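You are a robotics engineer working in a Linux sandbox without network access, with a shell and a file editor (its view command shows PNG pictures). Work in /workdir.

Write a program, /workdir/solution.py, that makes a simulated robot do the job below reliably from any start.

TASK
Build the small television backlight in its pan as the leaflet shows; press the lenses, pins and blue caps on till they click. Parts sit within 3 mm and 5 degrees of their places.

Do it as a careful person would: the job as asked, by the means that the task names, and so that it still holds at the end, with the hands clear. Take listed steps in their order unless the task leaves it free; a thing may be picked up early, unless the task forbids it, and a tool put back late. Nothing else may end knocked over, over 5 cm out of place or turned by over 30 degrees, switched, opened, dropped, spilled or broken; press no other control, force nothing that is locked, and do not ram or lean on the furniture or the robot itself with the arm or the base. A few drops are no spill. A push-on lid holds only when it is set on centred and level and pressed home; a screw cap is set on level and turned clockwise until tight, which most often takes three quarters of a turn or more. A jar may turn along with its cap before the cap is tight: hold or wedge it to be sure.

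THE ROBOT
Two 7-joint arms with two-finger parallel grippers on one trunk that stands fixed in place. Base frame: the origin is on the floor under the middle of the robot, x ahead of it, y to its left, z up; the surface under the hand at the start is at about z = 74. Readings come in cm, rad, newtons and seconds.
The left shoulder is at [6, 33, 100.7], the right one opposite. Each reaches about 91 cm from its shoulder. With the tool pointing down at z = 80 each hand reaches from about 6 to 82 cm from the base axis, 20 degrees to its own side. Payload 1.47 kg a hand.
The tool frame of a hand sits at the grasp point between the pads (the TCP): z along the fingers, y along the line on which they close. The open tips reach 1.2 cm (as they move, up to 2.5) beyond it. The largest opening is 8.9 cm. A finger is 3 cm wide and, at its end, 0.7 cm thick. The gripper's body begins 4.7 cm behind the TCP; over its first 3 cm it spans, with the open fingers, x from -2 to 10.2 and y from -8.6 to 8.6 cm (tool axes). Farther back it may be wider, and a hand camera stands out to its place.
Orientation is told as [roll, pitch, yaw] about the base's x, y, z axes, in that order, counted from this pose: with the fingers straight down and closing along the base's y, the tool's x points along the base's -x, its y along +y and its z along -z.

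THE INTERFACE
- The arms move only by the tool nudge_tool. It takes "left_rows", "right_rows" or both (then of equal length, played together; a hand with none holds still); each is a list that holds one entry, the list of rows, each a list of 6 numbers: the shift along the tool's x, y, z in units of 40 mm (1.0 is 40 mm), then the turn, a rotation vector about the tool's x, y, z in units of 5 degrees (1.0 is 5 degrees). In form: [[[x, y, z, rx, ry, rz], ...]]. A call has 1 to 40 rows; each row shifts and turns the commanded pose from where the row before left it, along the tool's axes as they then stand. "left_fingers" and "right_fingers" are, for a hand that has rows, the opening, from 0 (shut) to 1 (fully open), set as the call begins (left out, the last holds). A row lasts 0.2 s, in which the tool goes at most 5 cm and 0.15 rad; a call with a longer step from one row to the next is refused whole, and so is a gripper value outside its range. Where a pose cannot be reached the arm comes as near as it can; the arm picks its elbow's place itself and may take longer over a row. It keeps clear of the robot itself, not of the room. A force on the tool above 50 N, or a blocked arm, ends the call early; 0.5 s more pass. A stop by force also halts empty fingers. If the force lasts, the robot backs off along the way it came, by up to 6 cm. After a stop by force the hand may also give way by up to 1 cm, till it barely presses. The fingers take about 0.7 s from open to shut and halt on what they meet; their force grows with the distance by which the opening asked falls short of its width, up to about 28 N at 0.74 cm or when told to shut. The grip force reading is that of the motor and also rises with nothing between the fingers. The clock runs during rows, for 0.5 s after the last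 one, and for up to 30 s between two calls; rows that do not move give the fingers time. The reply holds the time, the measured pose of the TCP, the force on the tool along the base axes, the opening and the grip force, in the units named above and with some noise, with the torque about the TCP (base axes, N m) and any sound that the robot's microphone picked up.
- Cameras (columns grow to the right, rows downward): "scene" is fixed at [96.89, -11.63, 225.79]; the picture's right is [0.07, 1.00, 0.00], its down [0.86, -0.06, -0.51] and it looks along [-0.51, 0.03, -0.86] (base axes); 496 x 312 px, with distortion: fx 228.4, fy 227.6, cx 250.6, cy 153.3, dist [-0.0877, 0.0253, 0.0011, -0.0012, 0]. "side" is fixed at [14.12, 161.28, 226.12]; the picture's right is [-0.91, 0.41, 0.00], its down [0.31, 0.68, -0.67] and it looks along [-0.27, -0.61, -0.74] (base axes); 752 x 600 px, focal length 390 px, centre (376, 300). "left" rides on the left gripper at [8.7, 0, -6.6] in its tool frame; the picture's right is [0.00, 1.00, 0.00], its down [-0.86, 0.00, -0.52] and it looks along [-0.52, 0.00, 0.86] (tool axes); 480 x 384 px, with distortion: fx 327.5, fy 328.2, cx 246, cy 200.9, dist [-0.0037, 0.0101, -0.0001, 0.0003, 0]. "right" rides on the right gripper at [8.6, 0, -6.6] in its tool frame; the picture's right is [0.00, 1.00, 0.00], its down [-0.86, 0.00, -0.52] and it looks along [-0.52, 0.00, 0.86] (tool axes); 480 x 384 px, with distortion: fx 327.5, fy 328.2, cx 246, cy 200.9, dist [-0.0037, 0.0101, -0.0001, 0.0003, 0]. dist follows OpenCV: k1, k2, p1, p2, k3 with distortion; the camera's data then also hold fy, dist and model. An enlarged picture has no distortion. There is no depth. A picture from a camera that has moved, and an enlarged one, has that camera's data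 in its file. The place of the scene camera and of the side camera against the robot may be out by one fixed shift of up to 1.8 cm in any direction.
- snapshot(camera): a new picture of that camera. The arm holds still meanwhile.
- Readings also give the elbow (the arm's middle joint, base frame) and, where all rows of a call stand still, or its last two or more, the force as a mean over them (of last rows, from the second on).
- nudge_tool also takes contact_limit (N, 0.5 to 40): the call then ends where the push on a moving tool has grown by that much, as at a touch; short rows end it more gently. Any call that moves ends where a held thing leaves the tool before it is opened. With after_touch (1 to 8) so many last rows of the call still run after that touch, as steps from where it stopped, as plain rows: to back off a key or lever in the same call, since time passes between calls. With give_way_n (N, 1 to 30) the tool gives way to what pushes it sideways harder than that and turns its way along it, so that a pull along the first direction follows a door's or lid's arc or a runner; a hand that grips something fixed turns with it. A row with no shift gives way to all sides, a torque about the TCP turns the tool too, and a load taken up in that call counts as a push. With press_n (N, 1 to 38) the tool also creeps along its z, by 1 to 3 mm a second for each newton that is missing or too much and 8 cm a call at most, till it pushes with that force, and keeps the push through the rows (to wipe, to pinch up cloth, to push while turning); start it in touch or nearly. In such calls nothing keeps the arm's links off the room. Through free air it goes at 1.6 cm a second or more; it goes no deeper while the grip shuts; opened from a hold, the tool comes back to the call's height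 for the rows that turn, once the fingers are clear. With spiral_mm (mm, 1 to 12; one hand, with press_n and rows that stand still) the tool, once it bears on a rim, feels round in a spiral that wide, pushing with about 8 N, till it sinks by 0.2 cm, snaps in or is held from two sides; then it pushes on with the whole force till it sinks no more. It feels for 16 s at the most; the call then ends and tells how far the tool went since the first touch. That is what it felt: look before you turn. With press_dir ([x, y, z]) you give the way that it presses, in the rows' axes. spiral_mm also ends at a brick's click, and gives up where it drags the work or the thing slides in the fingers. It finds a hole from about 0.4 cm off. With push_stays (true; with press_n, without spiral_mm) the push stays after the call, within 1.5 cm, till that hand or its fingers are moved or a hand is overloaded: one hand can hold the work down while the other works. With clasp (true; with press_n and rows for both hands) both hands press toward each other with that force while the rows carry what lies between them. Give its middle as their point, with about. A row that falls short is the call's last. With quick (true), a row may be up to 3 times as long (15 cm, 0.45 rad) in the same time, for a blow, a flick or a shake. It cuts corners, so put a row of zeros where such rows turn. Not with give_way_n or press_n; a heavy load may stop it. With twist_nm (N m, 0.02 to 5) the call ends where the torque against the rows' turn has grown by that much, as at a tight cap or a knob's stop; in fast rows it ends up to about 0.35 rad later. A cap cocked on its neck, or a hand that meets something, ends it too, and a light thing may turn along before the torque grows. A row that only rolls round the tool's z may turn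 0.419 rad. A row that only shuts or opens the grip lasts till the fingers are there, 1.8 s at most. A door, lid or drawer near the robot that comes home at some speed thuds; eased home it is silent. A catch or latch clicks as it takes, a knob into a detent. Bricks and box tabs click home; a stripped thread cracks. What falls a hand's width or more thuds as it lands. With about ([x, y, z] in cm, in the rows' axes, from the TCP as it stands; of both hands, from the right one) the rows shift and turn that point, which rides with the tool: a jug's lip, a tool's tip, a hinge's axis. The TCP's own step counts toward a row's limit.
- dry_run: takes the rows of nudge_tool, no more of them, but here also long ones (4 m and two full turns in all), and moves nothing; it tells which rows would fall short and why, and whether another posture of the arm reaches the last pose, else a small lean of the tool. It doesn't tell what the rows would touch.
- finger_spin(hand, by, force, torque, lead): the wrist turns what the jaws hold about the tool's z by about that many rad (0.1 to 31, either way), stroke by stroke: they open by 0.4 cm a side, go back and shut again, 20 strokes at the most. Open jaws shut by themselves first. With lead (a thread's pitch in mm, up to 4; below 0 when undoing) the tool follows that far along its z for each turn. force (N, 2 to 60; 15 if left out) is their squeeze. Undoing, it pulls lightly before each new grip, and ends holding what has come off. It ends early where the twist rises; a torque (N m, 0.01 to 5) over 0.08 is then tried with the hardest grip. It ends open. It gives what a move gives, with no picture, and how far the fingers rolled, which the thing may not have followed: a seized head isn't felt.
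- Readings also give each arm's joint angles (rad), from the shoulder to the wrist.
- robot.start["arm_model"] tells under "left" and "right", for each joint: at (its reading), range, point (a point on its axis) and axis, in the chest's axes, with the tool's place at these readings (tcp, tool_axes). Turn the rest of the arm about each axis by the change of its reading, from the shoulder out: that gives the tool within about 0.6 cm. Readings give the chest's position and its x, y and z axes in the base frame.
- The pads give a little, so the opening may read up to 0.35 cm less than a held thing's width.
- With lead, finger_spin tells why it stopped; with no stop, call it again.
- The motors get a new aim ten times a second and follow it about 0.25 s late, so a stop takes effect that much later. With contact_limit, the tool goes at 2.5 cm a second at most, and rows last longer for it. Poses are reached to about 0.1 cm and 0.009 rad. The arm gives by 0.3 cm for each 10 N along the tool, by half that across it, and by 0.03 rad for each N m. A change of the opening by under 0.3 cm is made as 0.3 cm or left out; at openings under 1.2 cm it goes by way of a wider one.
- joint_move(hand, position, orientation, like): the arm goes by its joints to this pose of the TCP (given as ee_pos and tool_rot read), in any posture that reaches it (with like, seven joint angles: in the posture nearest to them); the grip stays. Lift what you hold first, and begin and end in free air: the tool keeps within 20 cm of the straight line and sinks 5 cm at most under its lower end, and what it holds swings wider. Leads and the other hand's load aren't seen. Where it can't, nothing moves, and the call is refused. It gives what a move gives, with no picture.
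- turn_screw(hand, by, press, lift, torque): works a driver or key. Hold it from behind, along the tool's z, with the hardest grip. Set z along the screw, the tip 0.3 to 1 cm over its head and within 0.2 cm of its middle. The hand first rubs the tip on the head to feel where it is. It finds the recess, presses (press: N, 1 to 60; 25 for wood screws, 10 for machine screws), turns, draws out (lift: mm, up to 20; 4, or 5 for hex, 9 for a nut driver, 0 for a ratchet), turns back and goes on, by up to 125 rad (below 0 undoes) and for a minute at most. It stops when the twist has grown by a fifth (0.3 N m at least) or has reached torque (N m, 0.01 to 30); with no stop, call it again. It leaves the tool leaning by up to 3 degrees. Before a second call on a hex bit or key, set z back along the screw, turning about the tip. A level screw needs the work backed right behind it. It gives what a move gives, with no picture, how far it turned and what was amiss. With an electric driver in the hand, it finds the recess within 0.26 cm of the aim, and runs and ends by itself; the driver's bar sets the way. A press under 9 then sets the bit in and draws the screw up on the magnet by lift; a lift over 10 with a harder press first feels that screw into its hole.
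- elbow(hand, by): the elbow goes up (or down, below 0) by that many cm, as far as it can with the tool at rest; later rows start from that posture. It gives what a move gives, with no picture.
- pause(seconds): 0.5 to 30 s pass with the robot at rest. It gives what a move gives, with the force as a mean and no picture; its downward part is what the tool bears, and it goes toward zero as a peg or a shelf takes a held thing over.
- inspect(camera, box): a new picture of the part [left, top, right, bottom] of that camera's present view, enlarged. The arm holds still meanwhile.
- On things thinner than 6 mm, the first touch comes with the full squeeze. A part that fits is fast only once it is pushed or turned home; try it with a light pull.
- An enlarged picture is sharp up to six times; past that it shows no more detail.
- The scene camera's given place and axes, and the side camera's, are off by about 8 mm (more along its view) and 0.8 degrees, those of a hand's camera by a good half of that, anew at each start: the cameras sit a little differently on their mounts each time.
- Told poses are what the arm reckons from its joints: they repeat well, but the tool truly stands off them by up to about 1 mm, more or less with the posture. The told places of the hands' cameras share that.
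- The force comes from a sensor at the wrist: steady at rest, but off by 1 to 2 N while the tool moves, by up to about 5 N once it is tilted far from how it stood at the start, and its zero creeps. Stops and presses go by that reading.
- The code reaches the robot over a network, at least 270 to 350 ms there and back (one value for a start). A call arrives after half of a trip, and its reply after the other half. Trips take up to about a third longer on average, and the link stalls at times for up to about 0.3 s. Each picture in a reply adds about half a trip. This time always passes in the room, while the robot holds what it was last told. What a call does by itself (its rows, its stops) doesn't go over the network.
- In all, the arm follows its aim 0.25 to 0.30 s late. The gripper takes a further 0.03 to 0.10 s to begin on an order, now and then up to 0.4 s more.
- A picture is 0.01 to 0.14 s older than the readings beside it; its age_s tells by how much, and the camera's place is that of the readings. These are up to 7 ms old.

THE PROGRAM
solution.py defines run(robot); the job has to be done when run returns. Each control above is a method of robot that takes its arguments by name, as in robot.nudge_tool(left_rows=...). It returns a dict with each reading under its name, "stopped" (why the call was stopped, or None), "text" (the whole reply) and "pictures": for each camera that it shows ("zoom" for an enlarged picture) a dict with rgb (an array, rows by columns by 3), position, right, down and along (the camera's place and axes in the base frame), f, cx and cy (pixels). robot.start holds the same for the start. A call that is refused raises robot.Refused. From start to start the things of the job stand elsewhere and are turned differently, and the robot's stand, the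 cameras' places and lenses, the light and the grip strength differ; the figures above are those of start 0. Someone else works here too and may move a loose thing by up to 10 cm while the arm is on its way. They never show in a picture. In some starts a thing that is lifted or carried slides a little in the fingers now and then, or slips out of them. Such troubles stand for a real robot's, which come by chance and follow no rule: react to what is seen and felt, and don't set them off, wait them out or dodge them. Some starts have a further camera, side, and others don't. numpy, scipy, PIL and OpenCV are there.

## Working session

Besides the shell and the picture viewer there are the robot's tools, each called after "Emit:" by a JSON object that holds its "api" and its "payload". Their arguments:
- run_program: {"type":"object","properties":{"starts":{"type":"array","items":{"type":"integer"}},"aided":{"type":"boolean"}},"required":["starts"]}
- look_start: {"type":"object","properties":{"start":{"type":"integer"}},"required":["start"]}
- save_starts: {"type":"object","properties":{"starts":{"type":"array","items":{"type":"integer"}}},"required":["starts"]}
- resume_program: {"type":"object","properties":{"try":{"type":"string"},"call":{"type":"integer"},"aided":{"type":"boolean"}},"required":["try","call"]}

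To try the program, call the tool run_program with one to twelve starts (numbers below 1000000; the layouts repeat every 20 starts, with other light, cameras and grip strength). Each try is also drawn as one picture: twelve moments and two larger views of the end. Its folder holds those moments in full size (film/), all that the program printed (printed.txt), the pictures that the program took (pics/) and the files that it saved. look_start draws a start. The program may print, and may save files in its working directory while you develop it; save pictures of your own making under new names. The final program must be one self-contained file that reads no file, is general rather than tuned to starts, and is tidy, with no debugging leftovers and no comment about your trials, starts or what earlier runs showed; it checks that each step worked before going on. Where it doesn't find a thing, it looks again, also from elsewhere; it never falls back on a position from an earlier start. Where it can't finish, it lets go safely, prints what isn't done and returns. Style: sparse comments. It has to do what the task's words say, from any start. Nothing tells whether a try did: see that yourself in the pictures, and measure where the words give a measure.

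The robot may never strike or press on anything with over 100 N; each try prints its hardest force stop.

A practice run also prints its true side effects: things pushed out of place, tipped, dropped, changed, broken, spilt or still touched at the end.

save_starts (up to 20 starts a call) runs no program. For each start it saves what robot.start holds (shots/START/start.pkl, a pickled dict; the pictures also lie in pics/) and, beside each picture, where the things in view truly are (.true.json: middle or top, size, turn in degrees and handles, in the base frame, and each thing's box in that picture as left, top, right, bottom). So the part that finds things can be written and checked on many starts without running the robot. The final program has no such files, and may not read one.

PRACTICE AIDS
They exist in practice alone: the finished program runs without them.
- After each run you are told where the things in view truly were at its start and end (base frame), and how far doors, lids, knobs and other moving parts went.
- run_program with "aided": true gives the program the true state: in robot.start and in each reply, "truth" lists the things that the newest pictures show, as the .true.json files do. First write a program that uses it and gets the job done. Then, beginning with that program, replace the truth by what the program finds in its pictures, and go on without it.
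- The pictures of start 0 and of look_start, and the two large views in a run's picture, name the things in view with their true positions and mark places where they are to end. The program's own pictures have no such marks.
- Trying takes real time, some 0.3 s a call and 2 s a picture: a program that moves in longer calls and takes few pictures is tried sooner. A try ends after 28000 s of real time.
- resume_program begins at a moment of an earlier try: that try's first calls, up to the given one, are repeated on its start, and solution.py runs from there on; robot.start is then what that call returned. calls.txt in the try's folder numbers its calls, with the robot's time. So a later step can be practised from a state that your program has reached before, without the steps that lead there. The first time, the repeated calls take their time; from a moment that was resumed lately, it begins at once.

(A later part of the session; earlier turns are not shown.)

View /workdir/out/m.png

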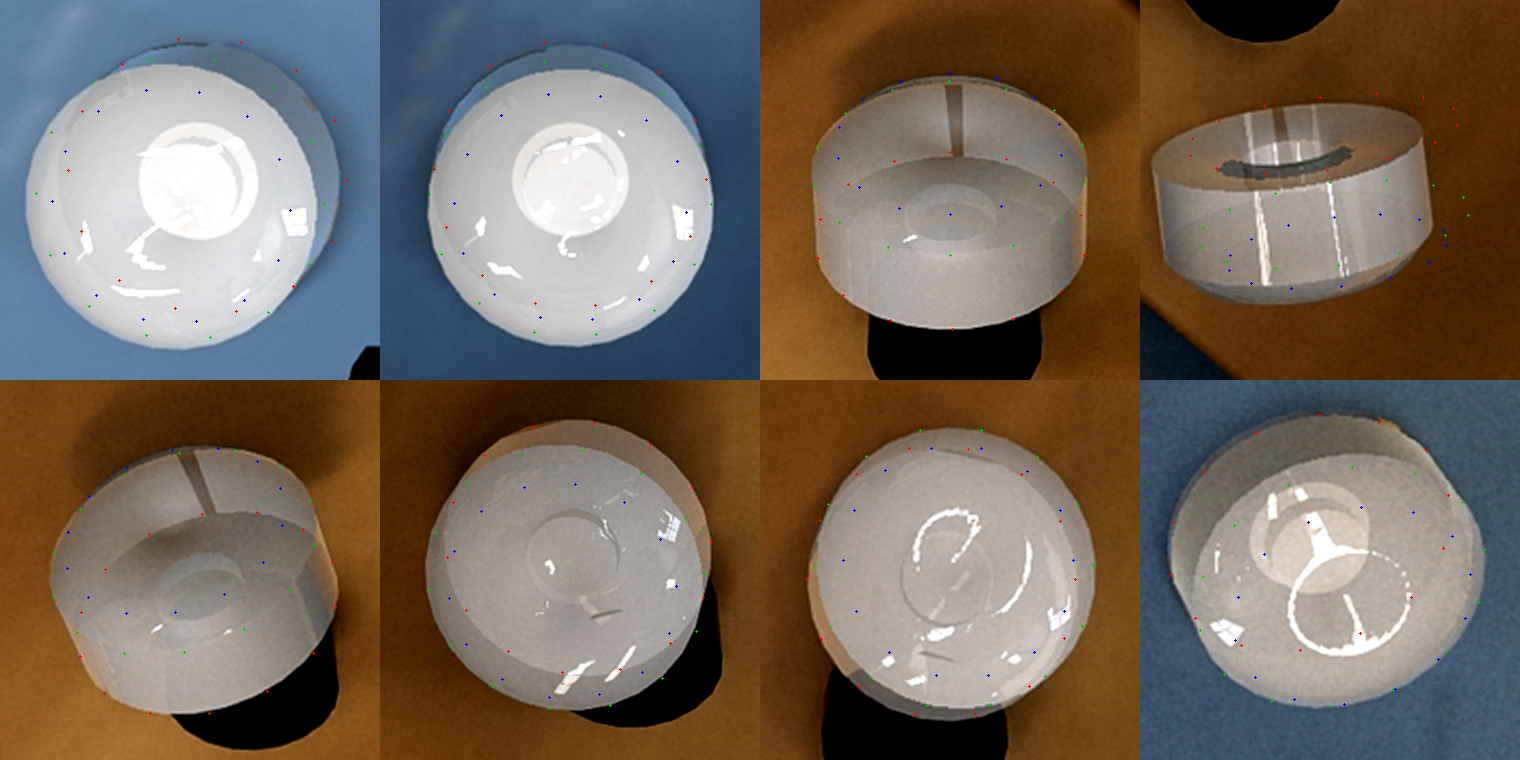

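```bash
cd /workdir && wc -l src/*.py && cat src/10_geometry.py src/20_view.py src/22_edges.py src/24_parts.py
```

```text
  113 src/10_geometry.py
   60 src/20_view.py
  170 src/22_edges.py
  111 src/24_parts.py
   56 src/25_heights.py
  251 src/26_survey.py
  110 src/28_bench.py
  259 src/30_hand.py
  291 src/34_grasps.py
  119 src/40_moves.py
  131 src/42_measure.py
  310 src/44_job.py
 1981 total
"""Builds the small television backlight: strips, lenses, reflector, pins, diffuser, frame, caps."""
import copy
import functools
import itertools

import cv2
import numpy as np
from scipy.optimize import least_squares
from scipy.spatial.transform import Rotation

UP = np.array([0.0, 0.0, 1.0])
EX, EY = np.array([1.0, 0.0, 0.0]), np.array([0.0, 1.0, 0.0])


def vec(*a):
    return np.array(a, float)


def unit(v):
    return v / (np.linalg.norm(v, axis=-1, keepdims=True) + 1e-12)


def norm(v):
    return float(np.linalg.norm(v))


def turn(rotvec):
    return cv2.Rodrigues(np.asarray(rotvec, float))[0]


def rotvec_of(rot):
    return Rotation.from_matrix(rot).as_rotvec()


def rot_x(deg):
    return turn(EX * np.radians(deg))


def rot_y(deg):
    return turn(EY * np.radians(deg))


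def rot_z(deg):
    return turn(UP * np.radians(deg))


def wrap(deg, period=360.0):
    return (deg + period / 2) % period - period / 2


def heading(v):
    return float(np.degrees(np.arctan2(v[1], v[0])))


def angle(a, b):
    return float(np.degrees(np.arccos(np.clip(unit(a) @ unit(b), -1, 1))))


def flat(v):
    return vec(v[0], v[1], 0.0)


def aim(az, tilt=0.0, roll=0.0):
    """Tool axes with the camera side facing azimuth az; a positive tilt raises that side."""
    return rot_z(az) @ np.diag([1.0, -1.0, -1.0]) @ rot_y(tilt) @ rot_x(roll)


def upright(axis):
    """The smallest rotation that takes z to axis."""
    k = np.cross(UP, axis)
    if norm(k) < 1e-6:
        return np.eye(3) if axis[2] > 0 else rot_x(180)
    return turn(unit(k) * np.radians(angle(UP, axis)))


class Pose:
    def __init__(self, p=(0, 0, 0), rot=None):
        self.p = np.array(p, float)
        self.R = np.eye(3) if rot is None else np.array(rot, float)

    def __call__(self, points):
        return np.asarray(points, float) @ self.R.T + self.p

    def __matmul__(self, other):
        return Pose(self(other.p), self.R @ other.R)

    def inv(self):
        return Pose(-self.R.T @ self.p, self.R.T)

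    def shifted(self, d):
        return Pose(self.p + d, self.R)

    def stepped(self, x):
        return Pose(self.p + x[:3], turn(x[3:6]) @ self.R)

    @property
    def yaw(self):
        return heading(self.R[:, 0])

    @property
    def axis(self):
        return self.R[:, 2]


def lying(x, y, z, yaw=0.0):
    return Pose((x, y, z), rot_z(yaw))


def box_points(low, high, step):
    """Points on the faces of a box."""
    axes = [np.linspace(a, b, max(2, int(np.ceil((b - a) / step)) + 1)) for a, b in zip(low, high)]
    grid = np.stack(np.meshgrid(*axes, indexing="ij"), -1).reshape(-1, 3)
    return grid[np.any(np.isclose(grid, low) | np.isclose(grid, high), axis=1)]
class View:
    """A picture with its camera; pose maps camera axes (right, down, along) to the base frame."""

    def __init__(self, pic, fix=None):
        self.rgb = np.ascontiguousarray(pic["rgb"][..., :3])
        self.f = vec(pic["f"], pic.get("fy") or pic["f"])
        self.c = vec(pic["cx"], pic["cy"]) - 0.5
        dist = pic.get("dist")
        self.dist = np.zeros(5) if dist is None else np.array(dist, float)
        axes = np.array([pic["right"], pic["down"], pic["along"]], float).T
        self.told = Pose(pic["position"], Rotation.from_matrix(axes).as_matrix())
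        self.pose = self.told if fix is None else self.told @ fix
        self.size = vec(self.rgb.shape[1], self.rgb.shape[0])
        self.hidden = np.zeros(self.rgb.shape[:2], np.uint8)
        self.blurs = {}

    def pixels(self, q):
        xy = q[..., :2] / np.maximum(q[..., 2:], 1e-3)
        if self.dist.any():
            k1, k2, p1, p2, _ = self.dist
            x, y = xy[..., 0], xy[..., 1]
            r2 = np.minimum(x * x + y * y, 2.0)
            radial = 1 + k1 * r2 + k2 * r2 * r2
            xy = np.stack([x * radial + 2 * p1 * x * y + p2 * (r2 + 2 * x * x),
                           y * radial + p1 * (r2 + 2 * y * y) + 2 * p2 * x * y], -1)
        return xy * self.f + self.c

    def project(self, points):
        return self.pixels((np.asarray(points, float) - self.pose.p) @ self.pose.R)

    def rays(self, uv):
        uv = np.asarray(uv, float)
        q = np.concatenate([(uv - self.c) / self.f, np.ones(uv.shape[:-1] + (1,))], -1)
        for _ in range(3 if self.dist.any() else 0):
            q[..., :2] += (uv - self.pixels(q)) / self.f
        return unit(q @ self.pose.R.T)

    def at_height(self, uv, z):
        d = self.rays(uv)
        return self.pose.p + d * ((z - self.pose.p[2]) / np.minimum(d[..., 2:], -1e-3))

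    def holds(self, uv, margin=0.0):
        inside = np.all((uv >= margin) & (uv <= self.size - 1 - margin), axis=-1)
        k = np.clip(np.round(uv), 0, self.size - 1).astype(int)
        return inside & (self.hidden[k[..., 1], k[..., 0]] == 0)

    def cover(self, points):
        """Leaves out what lies behind the hull of these points."""
        uv = np.round(np.clip(self.project(points), -9e3, 9e3)).astype(np.int32)
        cv2.fillConvexPoly(self.hidden, cv2.convexHull(uv), 1)

    def sample(self, uv, blur=0.0):
        blur = round(blur, 1)
        if blur not in self.blurs:
            image = self.rgb.astype(np.float32)
            self.blurs[blur] = cv2.GaussianBlur(image, (0, 0), blur) if blur else image
        uv = np.clip(uv, -5, 2000).astype(np.float32)
        grid = uv.reshape(len(uv), -1, 2)
        out = cv2.remap(self.blurs[blur], grid, None, cv2.INTER_LINEAR, borderMode=cv2.BORDER_REPLICATE)
        return out.reshape(uv.shape[:-1] + (3,))
# An edge sample is a row: point, tangent, side (1 where brighter on the left, seen from above;
# -1 where darker; 0 where either) and the way it has to face to be seen.
def line(a, b, side=1, facing=(0, 0, 0), step=0.3):
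    a, b = np.array(a, float), np.array(b, float)
    n = max(2, int(round(norm(b - a) / step)))
    points = a + (b - a) * ((np.arange(n) + 0.5) / n)[:, None]
    return np.hstack([points, np.tile(np.r_[unit(b - a), side, facing], (n, 1))])


def loop(corners, z, side=1, step=0.3):
    pairs = zip(corners, list(corners[1:]) + [corners[0]])
    return np.vstack([line((*a, z), (*b, z), side, step=step) for a, b in pairs])


def oblong(a, b, x=0.0, y=0.0):
    return [(x - a, y - b), (x + a, y - b), (x + a, y + b), (x - a, y + b)]


def ring(x, y, z, r, side=1, n=16):
    a = np.arange(n) * 2 * np.pi / n
    c, s, o = np.cos(a), np.sin(a), np.zeros(n)
    return np.c_[x + r * c, y + r * s, o + z, -s, c, o, o + side, o, o, o]


class Shape:
    def __init__(self, *parts):
        self.rows = np.vstack(parts)

    def edges(self, eye):
        return self.rows[np.sum((eye - self.rows[:, :3]) * self.rows[:, 7:], axis=1) >= 0]


class Trace:
    """The contrast across each edge sample of a shape as seen in one view."""

    def __init__(self, view, rel, shape, reach):
        rows = shape.edges(rel.inv().p)
        q = rel(rows[:, :3])
        uv = view.pixels(q)
        keep = view.holds(uv, 2) & (q[:, 2] > 2)
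        self.view, self.total = view, len(rows)
        self.rows, self.uv, q = rows[keep], uv[keep], q[keep]
        self.count = len(self.rows)
        if not self.count:
            return
        along = unit(view.pixels(q + 0.01 * self.rows[:, 3:6] @ rel.R.T) - self.uv)
        self.normal = np.c_[along[:, 1], -along[:, 0]]
        self.scale = view.f[0] / np.median(q[:, 2])
        self.step = max(0.5, reach * self.scale / 16)
        half = int(max(reach * self.scale, 2.0) / self.step) + 2
        self.offsets = np.arange(-half + 1, half) * self.step
        blur = max(0.7, 0.8 * self.step, view.f[0] / 1300)
        across = np.arange(-half, half + 1)[None, :, None] * self.step * self.normal[:, None]
        profile = sum(view.sample(self.uv[:, None] + across + k * blur * along[:, None], blur)
                      for k in (-1.5, 0, 1.5)) / 3
        slope = (profile[:, 2:] - profile[:, :-2]) * (1.25 * np.hypot(blur, 0.7) / self.step)
        side = self.rows[:, 6:7]
        self.contrast = np.where(side == 0, np.sqrt(np.mean(slope ** 2, axis=2)),
                                 np.maximum(side * (slope @ vec(0.5, 0.35, 0.15)), 0))
        g = np.pad(self.contrast, ((0, 0), (1, 1)), constant_values=1e3)
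        before, here, after = g[:, :-2], g[:, 1:-1], g[:, 2:]
        peak = (here > before) & (here >= after)
        bend = np.where(peak, before - 2 * here + after, -1.0)
        self.at = self.offsets + peak * self.step * 0.5 * (before - after) / bend
        self.strength = peak * here ** 2 / (here ** 2 + 12.0 ** 2) * (here / (here.max(1, keepdims=True) + 1e-6)) ** 0.3

    def shift(self, rel):
        return np.sum((self.view.pixels(rel(self.rows[:, :3])) - self.uv) * self.normal, axis=1)

    def nearest(self, shift, width):
        miss = self.at - shift[:, None]
        pull = self.strength * np.exp(-0.5 * (miss / width) ** 2)
        k = np.arange(self.count), pull.argmax(1)
        return miss[k], pull[k]

    def votes(self, shifts, width):
        near = np.exp(-0.5 * ((self.offsets[:, None] - self.offsets) / width) ** 2)
        field = (self.strength[:, :, None] * near).max(1)
        k = np.round((shifts - self.offsets[0]) / self.step).astype(int)
        inside = (k >= 0) & (k < len(self.offsets))
        return np.sum(inside * field[np.arange(self.count)[:, None], np.clip(k, 0, len(self.offsets) - 1)], axis=0)


def align(scene, spread, reaches, tries=0):
    """Finds the x that lays the shapes of scene(x), a list of (view, shape-to-camera pose, shape), on their edges."""
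    spread = np.array(spread, float)
    free = np.flatnonzero(spread)
    x, cover = np.zeros(len(spread)), np.diag(spread[free] ** 2)
    rng = np.random.default_rng(0)
    for level, reach in enumerate(reaches):
        traces = [Trace(view, rel, shape, reach) for view, rel, shape in scene(x)]
        used = [k for k, t in enumerate(traces) if t.count]
        if not used:
            return x, traces, spread
        nudged = [scene(x + 1e-3 * spread[j] * np.eye(len(x))[j]) for j in free]
        slopes = {k: np.stack([traces[k].shift(s[k][1]) for s in nudged], 1) / (1e-3 * spread[free]) for k in used}
        step, widths = np.zeros(len(free)), (0.5, 0.35, 0.25, 0.25)
        prior = 1 / spread[free] ** 2
        if tries and level < max(1, len(reaches) - 1):
            moves = np.vstack([slopes[k] / (0.6 * reach * traces[k].scale) for k in used])
            scatter = np.linalg.cholesky(np.linalg.inv(moves.T @ moves * len(free) / len(moves) + np.diag(prior)))
            best = step[:, None]
            for shrink in (1.0, 0.5, 0.25):
                trials = np.hstack([best, np.repeat(best, tries // best.shape[1], 1)])
                trials[:, best.shape[1]:] += shrink * scatter @ rng.normal(size=trials[:, best.shape[1]:].shape)
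                votes = sum(traces[k].votes(slopes[k] @ trials, max(1.0, (0.07 + 0.1 * shrink) * reach * traces[k].scale))
                            for k in used)
                best = trials[:, np.argsort(-votes * np.exp(-0.01 * prior @ (x[free, None] + trials) ** 2))[:6]]
            step, widths = best[:, 0], (0.2, 0.15, 0.12)
        for width in widths:
            info = np.diag(prior)
            pull = -info @ (x[free] + step)
            for k in used:
                t, slope = traces[k], slopes[k]
                miss, weight = t.nearest(slope @ step, max(0.8, width * reach * t.scale))
                weight = weight / max(0.7, 0.02 * t.scale, 0.1 * reach * t.scale) ** 2
                info += slope.T @ (slope * weight[:, None])
                pull += slope.T @ (weight * miss)
            cover = np.linalg.inv(info)
            step = step + cover @ pull
        x[free] += step
    error = np.zeros(len(x))
    error[free] = np.sqrt(np.diag(cover))
    return x, [Trace(view, rel, shape, 0.12) for view, rel, shape in scene(x)], error


def support(traces):
    """The share of the edge samples in view that lie on an edge, and the share that is in view."""
    hits = sum(t.nearest(np.zeros(t.count), max(0.9, 0.035 * t.scale))[1].sum() for t in traces if t.count)
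    count = sum(t.count for t in traces)
    return hits / max(count, 1), max([t.count / max(t.total, 1) for t in traces], default=0.0)


def fit(views, shape, pose, spread, reaches=(0.5, 0.2, 0.1), tries=600, axes=Pose()):
    """The pose, told in these axes, near the given one that suits the views; spread is its leeway in cm and degrees."""
    spread = np.r_[spread[:3], np.radians(spread[3:])]
    eyes = [v.pose.inv() @ axes for v in views]
    x, traces, error = align(lambda x: [(v, e @ pose.stepped(x), shape) for v, e in zip(views, eyes)],
                             spread, reaches, tries)
    found = pose.stepped(x)
    found.score, found.seen = support(traces)
    found.error = np.r_[error[:3], np.degrees(error[3:])]
    return found


class Revolved:
    """A round part; its profile lists (radius, height) from the bottom up. Of a plain one only the outline counts."""

    def __init__(self, profile, plain):
        self.r, self.z = np.array(profile, float).T
        self.steps = np.arange(-2.19 if plain else 0.03, 2.2, 0.06)
        self.rows = np.vstack([ring(0, 0, z, r, 0, max(10, int(56 * r))) for r, z in profile])

    def inside(self, points):
        z = points[..., 2]
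        limit = np.interp(z, self.z + 1e-4 * np.arange(len(self.z)), self.r) - 0.012
        return (np.hypot(points[..., 0], points[..., 1]) < limit) & (z > self.z[0] + 0.01) & (z < self.z[-1] - 0.01)

    def edges(self, eye):
        rows = [self.rows]
        for r0, r1, z0, z1 in zip(self.r, self.r[1:], self.z, self.z[1:]):
            if z1 - z0 < 0.14:
                continue
            c = (r0 + (r1 - r0) / (z1 - z0) * (eye[2] - z0)) / (np.hypot(eye[0], eye[1]) + 1e-6)
            for a in np.arctan2(eye[1], eye[0]) + np.arccos(c) * vec(-1, 1) if abs(c) < 1 else ():
                out = vec(np.cos(a), np.sin(a), 0)
                rows.append(line(r0 * out + z0 * UP, r1 * out + z1 * UP, 0, step=0.1))
        rows = np.vstack(rows)
        ahead = rows[:, None, :3] + unit(eye - rows[:, :3])[:, None] * self.steps[:, None]
        return rows[~self.inside(ahead).any(1)]
FLOOR, BED, SOCKET, RIM, POST_TOP = 0.3, 0.55, 0.8, 2.7, 4.7
BEDS = (-6.4, 0.0, 6.4)
LEDS = [(u, v) for u in BEDS for v in (-2.7, 2.7)]
PEGS = [(u, v) for u in BEDS for v in (-4.5, 4.5)]
SOCKETS = [(-3.2, 0.0), (3.2, 0.0)]
POSTS = [(u, v) for u in (-10.6, 10.6) for v in (-6.6, 6.6)]
STANDS = [(u, v) for u in (-10.0, -6.0, -2.0) for v in (-2.5, 2.5)]


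def slab(a, b, z, x=0.0, y=0.0):
    """Points that cover a level oblong."""
    u, v = np.meshgrid(np.linspace(-a, a, int(a / 0.035) + 2), np.linspace(-b, b, int(b / 0.035) + 2))
    return np.c_[u.ravel() + x, v.ravel() + y, np.zeros(u.size) + z]


@functools.lru_cache(None)
def disc(r, z, x=0.0, y=0.0):
    points = slab(r, r, z)
    return points[np.hypot(points[:, 0], points[:, 1]) <= r] + (x, y, 0)


def border(a, b, width, z):
    points = slab(a, b, z)
    return points[(np.abs(points[:, 0]) >= a - width) | (np.abs(points[:, 1]) >= b - width)]


def spun(profile):
    heights = np.arange(profile[0][1], profile[-1][1] + 0.01, 0.06)
    radii = np.interp(heights, [z + 1e-4 * k for k, (_, z) in enumerate(profile)], [r for r, _ in profile])
    return np.vstack([disc(r + 0.02, z) for r, z in zip(radii, heights)])


def walls(corners, low, high):
    """The outline that upright walls show; what they bound lies to the left of the way round the corners."""
    rows = []
    for a, b in zip(corners, corners[1:] + corners[:1]):
        out = unit(np.cross(vec(*b, 0) - vec(*a, 0), UP))
        rows += [line((*a, high), (*b, high), 0, -out), line((*a, low), (*b, low), 0, out)]
    return np.vstack(rows)


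class Kind:
    """A kind of thing: its edges, points that cover it, and the height at which it is searched for."""

    def __init__(self, name, shape, solid, level=0.0, period=180):
        self.name, self.shape, self.solid, self.level, self.period = name, shape, np.vstack(solid), level, period
        self.hull = box_points(self.solid.min(0) * vec(1, 1, 0) + min(0, self.solid[:, 2].min()) * UP, self.solid.max(0), 99)
        self.middle = self.hull.mean(0)
        self.round = isinstance(shape, Revolved)
        rows = shape.rows[:, :3]
        self.underside = rows if self.round else np.vstack([rows, self.solid[::max(7, len(self.solid) // 300)]]) * vec(1, 1, 0)


def round_kind(name, profile, plain=False):
    return Kind(name, Revolved(profile, plain), [spun(profile)], profile[-1][1] / 2)


def reflector_solid():
    points = slab(9.87, 5.87, 0)
    inside = np.minimum(9.87 - np.abs(points[:, 0]), 5.87 - np.abs(points[:, 1]))
    points[:, 2] = np.clip(2.0 - 2.05 * inside, 0.1, 1.78)
    return points


def diffuser_outline():
    half = [(-10.3, -7.12), (10.3, -7.12), (10.3, -6.3), (11.12, -6.3), (11.12, -1.22), (13.32, -1.22),
            (13.32, 1.22), (11.12, 1.22), (11.12, 6.3), (10.3, 6.3)]
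    return half + [(-x, -y) for x, y in half]


RIM_EDGES = np.vstack([loop(oblong(11.27, 7.27), RIM - 0.01), loop(oblong(10.01, 6.01), RIM - 0.01, -1)])
BED_EDGES = np.vstack([loop(oblong(0.51, 5.0, u), BED - 0.01) for u in BEDS]
                      + [ring(u, v, SOCKET, 0.21, -1, 8) for u, v in SOCKETS])
PAN = Kind("pan", Shape(RIM_EDGES, BED_EDGES),
           [slab(10, 6, FLOOR), border(11.3, 7.3, 1.3, RIM)] + [slab(0.5, 5.0, BED, u) for u in BEDS]
           + [disc(0.6, SOCKET, *p) for p in SOCKETS] + [disc(0.18, 1.1, *p) for p in PEGS]
           + [disc(0.27, POST_TOP, *p) for p in POSTS], RIM)
STRIP = Kind("strip", Shape(loop(oblong(5.096, 0.896), 0.16, step=0.25),
                            *[ring(u, 0, 0.16, 0.23, -1, 8) for u in (-4.5, 4.5)],
                            *[ring(u, 0, 0.17, 0.21, 0, 8) for u in (-1.2, 1.2)],
                            *[ring(u, 0, 0.2, 0.245, 0, 8) for u in (-2.7, 2.7)]),
             [slab(5.1, 0.9, 0.16), disc(0.25, 0.3, -2.7), disc(0.25, 0.3, 2.7)], 0.8)
REFLECTOR = Kind("reflector", Shape(loop(oblong(9.87, 5.87), 1.77),
                                    *[ring(u, v, 0.11, 1.01, 0, 20) for u, v in LEDS],
                                    *[ring(u, v, 0.11, 0.35, -1, 8) for u, v in PEGS],
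                                    *[ring(u, v, 0.11, 0.31, -1, 8) for u, v in SOCKETS]),
                 [reflector_solid()], 1.77)
DIFFUSER = Kind("diffuser", Shape(loop(diffuser_outline(), 0.15, step=0.25)),
                [slab(11.1, 6.3, 0.2), slab(10.3, 7.1, 0.2), slab(13.3, 1.2, 0.2)], 2.15)
BLOCK = Kind("block under the diffuser", DIFFUSER.shape, [slab(9.5, 5.5, 0.0)])
FRAME = Kind("frame", Shape(walls(oblong(11.4, 7.4), 0.01, 0.88), walls(oblong(9.8, 5.8)[::-1], 0.01, 0.88),
                            *[ring(u, v, 0.88, 0.3, -1, 10) for u, v in POSTS]), [border(11.4, 7.4, 1.6, 0.9)], 0.87)
BOARD = Kind("peg board", Shape(loop(oblong(12.46, 4.97), 0.78), *[ring(2.0, v, 1.1, 0.65, -1, 12) for v in (-2.5, 2.5)],
                                *[ring(u, v, 0.96, 0.2, -1, 5) for u in (6.0, 10.0) for v in (-2.5, 2.5)]),
             [slab(12.5, 5, 0.8)] + [disc(0.65, 1.4, *p) for p in STANDS + [(2.0, -2.5), (2.0, 2.5)]]
             + [disc(0.2, 1.5, u, v) for u in (6.0, 10.0) for v in (-2.5, 2.5)], 0.8, 360)
REST = Kind("strip rest", Shape(loop(oblong(7.96, 4.96), 0.72), *[loop(oblong(7.46, 0.36, 0, v), 1.52) for v in (-4.0, 4.0)]),
            [slab(8, 5, 0.8)] + [slab(7.5, 0.37, 1.6, 0, v) for v in (-4.0, 4.0)], 0.8)
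LENS = round_kind("lens", [(0.88, 0.0), (0.88, 0.6), (0.72, 0.79)], plain=True)
CAP = round_kind("cap", [(0.65, 0.0), (0.65, 1.08), (0.54, 1.19)], plain=True)
PIN_PROFILE = [(0.096, -0.48), (0.2, -0.33), (0.2, 0.0), (0.7, 0.0), (0.7, 0.13), (0.42, 0.13), (0.42, 1.07),
               (0.39, 1.07), (0.07, 1.72)]
PIN, PIN_HEAD, PIN_FOOT = [round_kind("pin", part) for part in (PIN_PROFILE, PIN_PROFILE[3:], PIN_PROFILE[:5])]
STRIP_ON_ANY_GROUND = Shape(STRIP.shape.rows * vec(1, 1, 1, 1, 1, 1, 0, 1, 1, 1))


def exposed(kind, rot):
    """What shows of a part: an upright pin hangs in a gap by its flange."""
    if kind is PIN and abs(rot[2, 2]) > 0.97:
        return PIN_HEAD if rot[2, 2] > 0 else PIN_FOOT
    return kind
```

```bash
cd /workdir && cat src/25_heights.py src/26_survey.py src/28_bench.py
```

```text
AREA = (vec(30.0, -82.0), vec(100.0, 56.0))
CELL = 0.1


def grid(step, z):
    x, y = np.meshgrid(*[a + step * np.arange(round((b - a) / step)) for a, b in zip(*AREA)], indexing="ij")
    return np.stack([x, y, np.full_like(x, z)], -1)


def cells(points):
    last = np.round((AREA[1] - AREA[0]) / CELL) - 1
    k = np.clip(np.round((np.asarray(points)[..., :2] - AREA[0]) / CELL), 0, last).astype(int)
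    return k[..., 0], k[..., 1]


def swell(field, radius):
    return cv2.dilate(field, cv2.getStructuringElement(cv2.MORPH_ELLIPSE, (2 * int(round(radius / CELL)) + 1,) * 2))


class Thing:
    def __init__(self, kind, pose):
        self.kind, self.pose = kind, pose
        self.seat = None
        self.views, self.missed, self.tries = [], [], 0
        self.measured = self.cramped = False

    @property
    def middle(self):
        return self.pose(self.kind.middle)


class Heights:
    """How high things stand over each spot of the bench."""

    def __init__(self, ground, things):
        self.z = ground.copy()
        for thing in things:
            points = thing.pose(thing.kind.solid)
            tops = np.maximum(points[:, 2], ground[cells(points)] + 0.08)
            np.maximum.at(self.z, cells(points), tops.astype(np.float32))
        self.close, self.wide = swell(self.z, 0.1), swell(self.z, 0.7)

    def at(self, points):
        return self.z[cells(points)]

    def gap(self, points, wide=False):
        return float(np.min(points[:, 2] - (self.wide if wide else self.close)[cells(points)]))

    def shade(self, view, table):
        """The pixels of a view that show something standing on the bench."""
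        h, w = view.rgb.shape[:2]
        rays = view.rays(np.stack(np.meshgrid(np.arange(0.5, w, 2), np.arange(0.5, h, 2)), -1))
        mask = np.zeros(rays.shape[:2], bool)
        for z in table + vec(0.04, 0.7, 1.2, 1.7, 2.15, 2.65, 3.7, 4.6):
            mask |= self.close[cells(view.pose.p + rays * (z - view.pose.p[2]) / np.minimum(rays[..., 2:], -1e-3))] >= z
        return cv2.resize(cv2.dilate(mask.astype(np.uint8), np.ones((2, 2), np.uint8)), (w, h)) > 0
def plan_views(views, step, z, blur=0.0):
    """Each view laid flat at height z: its colours, where it has any, and where it looks the most steeply."""
    points = grid(step, z)
    layers, slants = [], []
    for view in views:
        uv = view.project(points)
        valid = view.holds(uv, 1) & ((points - view.pose.p) @ view.pose.axis > 5)
        valid = cv2.erode(valid.astype(np.uint8), np.ones((5, 5), np.uint8)) > 0
        layers.append((view.sample(uv, blur), valid))
        slants.append(np.where(valid, np.linalg.norm((points - view.pose.p)[..., :2], axis=-1), 1e3))
    steepest = np.argmin(slants, axis=0)
    return [(image, valid, valid & (steepest == k)) for k, (image, valid) in enumerate(layers)]


def peaks(score, radius, count, floor):
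    score = score.astype(np.float32)
    top = (score >= cv2.dilate(score, np.ones((2 * radius + 1,) * 2, np.uint8))) & (score > floor)
    return sorted(map(tuple, np.argwhere(top)), key=lambda k: -score[k])[:count]


def outlines(views, kind, table, count, step=0.2):
    """Places and turns at which the kind's outline shows best."""
    z = table + kind.level
    slope = np.zeros(grid(step, z).shape[:2] + (2,), np.float32)
    for image, _, mine in plan_views(views, step, z, 0.8):
        grey = image @ np.float32([0.5, 0.35, 0.15])
        slope[mine] = np.stack([cv2.Sobel(grey, cv2.CV_32F, *d, scale=0.25) for d in ((0, 1), (1, 0))], -1)[mine]
    slope /= np.sqrt(np.sum(slope ** 2, -1, keepdims=True) + 8.0 ** 2)
    ways = [np.maximum(slope @ np.float32([np.cos(a), np.sin(a)]), 0) ** 4 for a in np.arange(24) * np.pi / 12]
    ways += [np.maximum(ways[k], ways[(k + 12) % 24]) for k in range(24)]
    pad, (nx, ny) = int(16 / step), slope.shape[:2]
    ways = [np.pad(cv2.blur(cv2.dilate(w, np.ones((3, 3), np.uint8)), (3, 3)), pad) for w in ways]
    rows = kind.shape.edges(1e3 * UP)
    rows = rows[::max(1, len(rows) // 90)]
    best, turns = np.zeros((nx, ny), np.float32), np.zeros((nx, ny))
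    for yaw in np.arange(0, kind.period, 3.0):
        cells = np.round(rows[:, :3] @ rot_z(yaw).T / step).astype(int) + pad
        bins = np.round((np.degrees(np.arctan2(rows[:, 4], rows[:, 3])) + yaw + np.where(rows[:, 6] < 0, -90, 90)) / 15)
        score = np.zeros((nx, ny), np.float32)
        for (i, j, _), k in zip(cells, bins.astype(int) % 24 + 24 * (rows[:, 6] == 0)):
            score += ways[k][i:i + nx, j:j + ny]
        turns[score > best] = yaw
        best = np.maximum(best, score)
    return [lying(*(AREA[0] + step * np.array(k)), table, turns[k]) for k in peaks(best / len(rows), 4, count, 0.2)]


def showing(views, kind, pose, count=4):
    """The views that show the most of a thing, the nearest first."""
    corners = pose(np.vstack([kind.hull, kind.middle]))
    shares = [np.mean(v.holds(v.project(corners))) for v in views]
    order = sorted(range(len(views)), key=lambda k: norm(views[k].pose.p - pose.p) - 20 * shares[k])
    return [views[k] for k in order if shares[k] > 0.3][:count]


def find_large(views, kind, table, taken=()):
    """The best fit of a large kind, away from the places that others have taken."""
    found = []
    for guess in [g for g in outlines(views, kind, table, 16) if all(norm(flat(g.p - p)) > 6 for p in taken)][:6]:
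        for base in (2.0, 0.0) if kind is DIFFUSER else (0.0,):
            near = showing(views, kind, guess.shifted(base * UP))
            if near:
                p = near[0].at_height(near[0].project(guess.p + kind.level * UP), table + kind.level - (kind is DIFFUSER) * (2 - base))
                found.append(fit(near, kind.shape, Pose(flat(p) + (table + base) * UP, guess.R),
                                 (0.5, 0.5, 0.1, 0.4, 0.4, 2.5), (0.9, 0.35, 0.15)))
    return sorted([pose for pose in found if pose.score > 0.5 and pose.seen > 0.4], key=lambda pose: -pose.score)[:1]


YELLOW, BLUE, WHITE = vec(0.5, 0.5, -1.0), vec(-1.0, 0.0, 1.0), vec(0.55, 0.0, 0.45)


def spots(view, hue, radius, z, floor, spare=0, skip=None):
    """Pixels that stand out in this hue against a ring round them, of which so many twelfths may be alike."""
    scale = view.f[0] / norm(view.at_height(view.c, z) - view.pose.p)
    shrink = min(1.0, 10.0 / (radius * scale))
    image = cv2.resize(view.rgb, None, fx=shrink, fy=shrink, interpolation=cv2.INTER_AREA)
    r = radius * scale * shrink
    field = cv2.GaussianBlur(np.log(image.astype(np.float32) + 10) @ np.float32(hue), (0, 0), 0.12 * r)
    pad, (h, w) = int(r) + 1, field.shape
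    if skip is not None and not skip.all():
        skip = cv2.resize(skip.astype(np.uint8), (w, h)) > 0
        field[skip] = np.median(field[~skip])
    wide = np.pad(field, pad, mode="edge")
    offsets = [np.round(pad + r * vec(np.cos(a), np.sin(a))).astype(int) for a in np.arange(12) * np.pi / 6]
    excess = field - np.sort([wide[i:i + h, j:j + w] for i, j in offsets], axis=0)[-1 - spare]
    score = cv2.GaussianBlur(np.maximum(excess, 0), (0, 0), 0.15 * r)
    found = [((vec(j, i) + 0.5) / shrink - 0.5, float(score[i, j])) for i, j in peaks(score, int(0.4 * r), 60, floor)]
    return [(uv, strength) for uv, strength in found if view.holds(uv, 2)]


def tint(views, points, hue):
    """The mean hue at each of the points, over the views that show it."""
    total, count = 0, 0
    for view in views:
        uv = view.project(points)
        total = total + np.log(view.sample(uv[None], 0.5)[0] + 10) @ hue * view.holds(uv)
        count = count + view.holds(uv)
    return np.where(count > 0, total / np.maximum(count, 1), np.nan)


def lit(views, pose):
    """How many of a strip's two LEDs stand out in yellow."""
    yellow = tint(views, pose([(u + d, 0, 0.25) for u in (-2.7, 2.7) for d in (0, -0.7, 0.7)]), YELLOW).reshape(2, 3)
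    return int(np.sum(yellow[:, 0] - np.fmax(yellow[:, 1], yellow[:, 2]) > 0.2))


def led_pairs(views, table):
    guesses = []
    for view in views:
        leds = [(view.at_height(uv, table + 1.0), s) for uv, s in spots(view, YELLOW, 0.55, table + 1.0, 0.15, 1)]
        for k, (a, first) in enumerate(leds):
            for b, second in leds[:k]:
                if 4.2 < norm(b - a) < 6.2:
                    guess = Pose((a + b) / 2, rot_z(heading(b - a)))
                    guess.score, guess.view = min(first, second), view
                    guesses.append(guess)
    return distinct(guesses, 0.6, 8)


def find_strips(views, table):
    guesses = led_pairs(views, table)
    for guess in outlines(views, STRIP, table, 12):
        guess = guess.shifted(STRIP.level * UP)
        guesses += [guess] if showing(views, STRIP, guess) else []
    found = []
    for guess in guesses:
        near = showing(views, STRIP, guess, 3) or [guess.view]
        source, fits = getattr(guess, "view", near[0]), []
        for z in (0.0, 0.7, 1.5):
            p = source.at_height(source.project(guess.p), table + z + 0.2) - 0.2 * UP
            pose = fit(near, STRIP.shape, Pose(p, guess.R), (0.3, 0.3, 0.4, 10, 10, 3), (0.7, 0.35, 0.2, 0.12))
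            pose.lit = lit(near, pose)
            if pose.lit and pose.p[2] > table - 0.4 and pose.score > 0.7 - 0.2 * pose.lit:
                pose.score += 0.3 * (pose.lit - 2)
                fits.append(pose)
        found += fits
    sure = distinct([pose for pose in found if pose.lit == 2], 1.0, 15)
    return distinct(sure + [p for p in found if all(norm(flat(p.p - q.p)) > 2.2 for q in sure)], 1.0, 15)


def find_covered_strips(views, table, heights):
    """Strips of which only a part shows between other things."""
    open_views = [copy.copy(view) for view in views]
    for view in open_views:
        view.hidden = view.hidden | heights.shade(view, table)
    found = []
    for guess in outlines(views, STRIP, table, 60):
        near = showing(open_views, STRIP, guess, 3)
        if near and np.mean(heights.at(guess(STRIP.solid)) > table + 0.05) < 0.75:
            pose = fit(near, STRIP.shape, guess, (0.5, 0.5, 0.05, 1, 1, 3), (0.9, 0.35, 0.15))
            middle, sides = [tint(near, pose([(u, v, 0.16) for u in np.arange(-5, 5, 0.3) for v in across]), WHITE)
                             for across in ((-0.55, 0.55), (-1.3, 1.3))]
            if pose.score > 0.55 and np.sum(middle - sides > 0.25) > max(12, 0.8 * np.sum(np.isfinite(middle - sides))):
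                found.append(pose)
    return distinct(found, 2.0)


def distinct(poses, apart, turned=180):
    kept = []
    for pose in sorted(poses, key=lambda p: -p.score):
        if all(norm(flat(pose.p - q.p)) > apart or abs(wrap(pose.yaw - q.yaw, 180)) > turned for q in kept):
            kept.append(pose)
    return kept


def bare_bench(views, table):
    """Where some view shows the bench's own colour, which has less red than anything that stands on it."""
    bare = np.zeros(grid(2 * CELL, table).shape[:2], bool)
    for image, valid, _ in plan_views(views, 2 * CELL, table, 1.0):
        red = np.log((image[..., 0] + 10) / (image[..., 1] + 10))
        if valid.any():
            bare |= valid & (red < np.percentile(red[valid], 15) + 0.11) & (image[..., 1] > 35)
    return cv2.resize(bare.astype(np.uint8), None, fx=2, fy=2, interpolation=cv2.INTER_NEAREST)


def stances(kind):
    """Turns from which to start the fit of a round part."""
    leans = {PIN: (0, 40, 75, 106, 180), LENS: (0, 18, 90, 162, 180), CAP: (0, 90, 180)}[kind]
    return [rot_z(az) @ rot_y(lean) for lean in leans for az in (range(0, 360, 30) if lean % 180 else (0,))]


def resting(kind, rot, point, z):
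    """The pose with the part's middle over the point and its lowest spot at height z."""
    r, h = exposed(kind, rot).shape.r, exposed(kind, rot).shape.z
    low = np.min(h * rot[2, 2] - r * np.sqrt(max(0.0, 1 - rot[2, 2] ** 2)))
    return Pose(vec(*(point - rot @ kind.middle)[:2], z - low), rot)


def silhouette(view, kind, pose):
    mask = np.zeros(view.rgb.shape[:2], np.uint8)
    rings = [view.project(pose(ring(0, 0, z, r)[:, :3])) for r, z in zip(kind.shape.r, kind.shape.z)]
    for a, b in zip(rings, rings[1:]):
        cv2.fillConvexPoly(mask, cv2.convexHull(np.round(np.clip(8 * np.vstack([a, b]), -3e4, 3e4)).astype(np.int32)), 1, shift=3)
    return mask


def overlap(views, kind, pose):
    """How well the part's silhouette matches a patch of its own colour."""
    shares = []
    for view in views:
        inside = silhouette(view, exposed(kind, pose.R), pose)
        reach = int(0.4 * view.f[0] / norm(pose.p - view.pose.p)) + 1
        about = cv2.dilate(inside, np.ones((2 * reach + 1,) * 2, np.uint8)) > view.hidden
        inside, values = inside[about] > 0, np.log(view.rgb[about] + 10.0) @ (BLUE if kind is CAP else WHITE)
        if inside.sum() > 20 and (~inside).sum() > 20:
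            own, other = np.percentile(values[inside], 60), np.median(values[~inside])
            patch = values > other + max(0.4 * (own - other), 0.08)
            shares.append(np.sum(patch & inside) / np.sum(patch | inside))
    return float(np.mean(shares)) if shares else 0.0


def fit_round(views, kind, point, base, known=None):
    """The best pose of a round part that the first view shows at this point, resting at about this height."""
    uv, fits = views[0].project(point), []
    for rot in stances(kind):
        shown = exposed(kind, rot)
        pose = resting(kind, rot, point, base)
        pose = resting(kind, rot, views[0].at_height(uv, pose(shown.middle)[2]), base)
        lean = 0.5 if abs(rot[2, 2]) > 0.99 else 8.0
        fits.append(fit(views[:2], shown.shape, pose, (0.2, 0.2, 0.1, lean, lean, 10), (0.45, 0.2), 120))
    fits = sorted(fits, key=lambda f: -f.score)[:5] + ([] if known is None else [known])
    fits = [fit(views, exposed(kind, f.R).shape, f, (0.1, 0.1, 0.1, 3, 3, 5), (0.2, 0.1), 120) for f in fits]
    for pose in fits:
        pose.score = np.sqrt(pose.score * overlap(views, kind, pose))
    return max(fits, key=lambda f: f.score)


def round_guesses(views, kind, heights, table, shaded):
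    """Spots that have a round kind's size and hue, the clearest first; shaded leaves out what is known."""
    guesses = []
    hue, radius = (BLUE, 1.15) if kind is CAP else (WHITE, 1.5)
    for view in views:
        skip = (view.hidden > 0) | (shaded and heights.shade(view, table))
        for uv, strength in spots(view, hue, radius, table + 0.6, 0.14, 3, skip):
            ray = view.at_height(np.tile(uv, (40, 1)), table + 0.6 + np.linspace(3.9, 0, 40)[:, None])
            hit = np.r_[ray[:-1, 2] - 0.6 <= heights.at(ray[:-1]), True]
            guess = Pose(ray[-1 if shaded else np.argmax(hit)])
            guess.score, guess.view = strength, view
            guesses.append(guess)
    return distinct(guesses, 0.8)


def find_on_stands(views, board):
    """The lenses that sit on their stands on the peg board."""
    found = []
    for u, v in STANDS + [(2.0, -2.5), (2.0, 2.5)]:
        guess = Pose(board((u, v, 1.4)))
        near = showing(views, LENS, guess, 3)
        pose = fit(near, LENS.shape, guess, (0.2, 0.2, 0.05, 0, 0, 0), (0.35, 0.15)) if near else None
        if pose and overlap(near, LENS, pose) > 0.5:
            found.append(pose)
    return found
COUNTS = {PAN: 1, BOARD: 1, REST: 1, DIFFUSER: 1, FRAME: 1, REFLECTOR: 1, STRIP: 3, LENS: 6, PIN: 2, CAP: 4}


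class Bench:
    """What is known of the work top and of the things on it."""

    def __init__(self, table):
        self.table = table
        self.things, self.doubtful = [], []
        self.bare, self.covered = np.zeros((2,) + grid(CELL, 0).shape[:2], np.uint8)
        self.level = np.full(self.bare.shape, table, np.float32)
        self.ground = self.level

    def all(self, kind):
        return [t for t in self.things if t.kind is kind]

    def loose(self, kind):
        return [t for t in self.all(kind) if t.seat is None]

    def missing(self, kind):
        return COUNTS[kind] - len(self.all(kind))

    @property
    def pan(self):
        return self.all(PAN)[0]

    def move_pan(self, pose):
        self.pan.pose = pose
        for thing in self.things:
            if thing.seat is not None:
                thing.pose = pose @ thing.seat

    def heights(self, *without):
        return Heights(self.ground, [t for t in self.things if t not in without])

    @property
    def known(self):
        return self.bare | swell(self.covered, 1.2)

    @property
    def top(self):
        """Where there is bench to bear a thing."""
        return self.bare | (1 - swell(1 - swell(self.bare | self.covered, 1.0), 1.0)) & self.known

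    def chart(self, views):
        """Takes whatever is neither bare bench nor a known thing, and lies behind the front edge, as an obstacle."""
        self.bare |= bare_bench(views, self.table)
        self.covered |= Heights(self.level, self.things).z > self.table
        known = self.known
        strange = (1 - known) & np.maximum.accumulate(known, axis=0)
        strange = swell(1 - swell(1 - strange, 1.3), 1.3)
        depth = cv2.distanceTransform(strange, cv2.DIST_L2, 3) * CELL
        self.ground = self.level + strange * np.minimum(1.5 + 2.5 * depth, 12.0)

    def add(self, kind, poses):
        for pose in sorted(poses, key=lambda p: -p.score):
            thing = Thing(kind, pose)
            others = [t.middle for t in self.things if t.kind is kind or t.kind.round and kind.round]
            if kind is STRIP:
                others += [t.pose((u, 0, 0)) for t in self.all(kind) if t.seat is not None
                           and abs(wrap(t.pose.yaw - pose.yaw, 180)) < 10 for u in np.arange(-6.0, 6.1)]
            if self.missing(kind) > 0 and all(norm(flat(thing.middle - p)) > 0.9 for p in others):
                self.things.append(thing)
                if kind is DIFFUSER and pose.p[2] > self.table + 1 and not self.all(BLOCK):
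                    self.things.append(Thing(BLOCK, pose))

    def forget(self, thing):
        """Gives up a thing that isn't at its place; what shows there counts for less from now on."""
        self.things.remove(thing)
        if not thing.measured:
            self.doubtful.append((thing.kind, thing.middle))

    def find(self, views, kind, thorough=False, about=None):
        """Adds the things of a kind that the views show; thorough also looks on and under other things."""
        if self.missing(kind) <= 0:
            return
        if kind.round:
            if kind is LENS and self.all(BOARD):
                self.add(kind, find_on_stands(views, self.all(BOARD)[0].pose))
            found = self.find_round(views, kind, True, about) if self.missing(kind) > 0 else []
            if thorough and sum(pose.score > 0.68 for pose in found) < self.missing(kind):
                found += self.find_round(views, kind, False, about)
            self.add(kind, found)
        elif kind is STRIP:
            self.add(kind, find_strips(views, self.table))
            if self.missing(kind) > 0:
                self.add(kind, find_covered_strips(views, self.table, self.heights()))
        else:
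            taken = [t.pose.p for t in self.things if COUNTS.get(t.kind) == 1 and not (thorough and t.kind is PAN)]
            self.add(kind, find_large(views, kind, self.table, [] if thorough else taken))

    def find_round(self, views, kind, shaded, about):
        heights, found = Heights(self.level, self.things), []
        placed = [t.middle for t in self.things if t.kind.round and (t.kind is kind or t.kind is not LENS or t.seat is None)]
        known, strange = self.known, self.ground > self.level
        guesses = []
        for guess in round_guesses(views, kind, heights, self.table, shaded):
            round_it = cells(guess(ring(0, 0, 0, 1.6)[:, :3]))
            if known[round_it].mean() > 0.4 and strange[round_it].mean() < 0.2 and all(norm(flat(guess.p - p)) > 0.9 for p in placed):
                guesses.append(guess)
        apart = lambda pose: 0.0 if about is None else norm(flat(pose.p - about))
        for guess in sorted(guesses, key=lambda g: -g.score / (8 + apart(g)))[:10 if shaded else 24]:
            near = [guess.view] + [v for v in showing(views, kind, guess, 3) if v is not guess.view][:2]
            pose = fit_round(near, kind, guess.p, guess.p[2] - 0.6)
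            pose.score -= 0.12 * sum(k is kind and norm(flat(pose.p - p)) < 1.5 for k, p in self.doubtful)
            pose.score -= 0.1 * (np.ptp(heights.at(pose(kind.middle) + disc(0.4, 0.0))) > 0.7)
            if pose.score > 0.5:
                pose.score -= 0.005 * apart(pose)
                found.append(pose)
        return found
```

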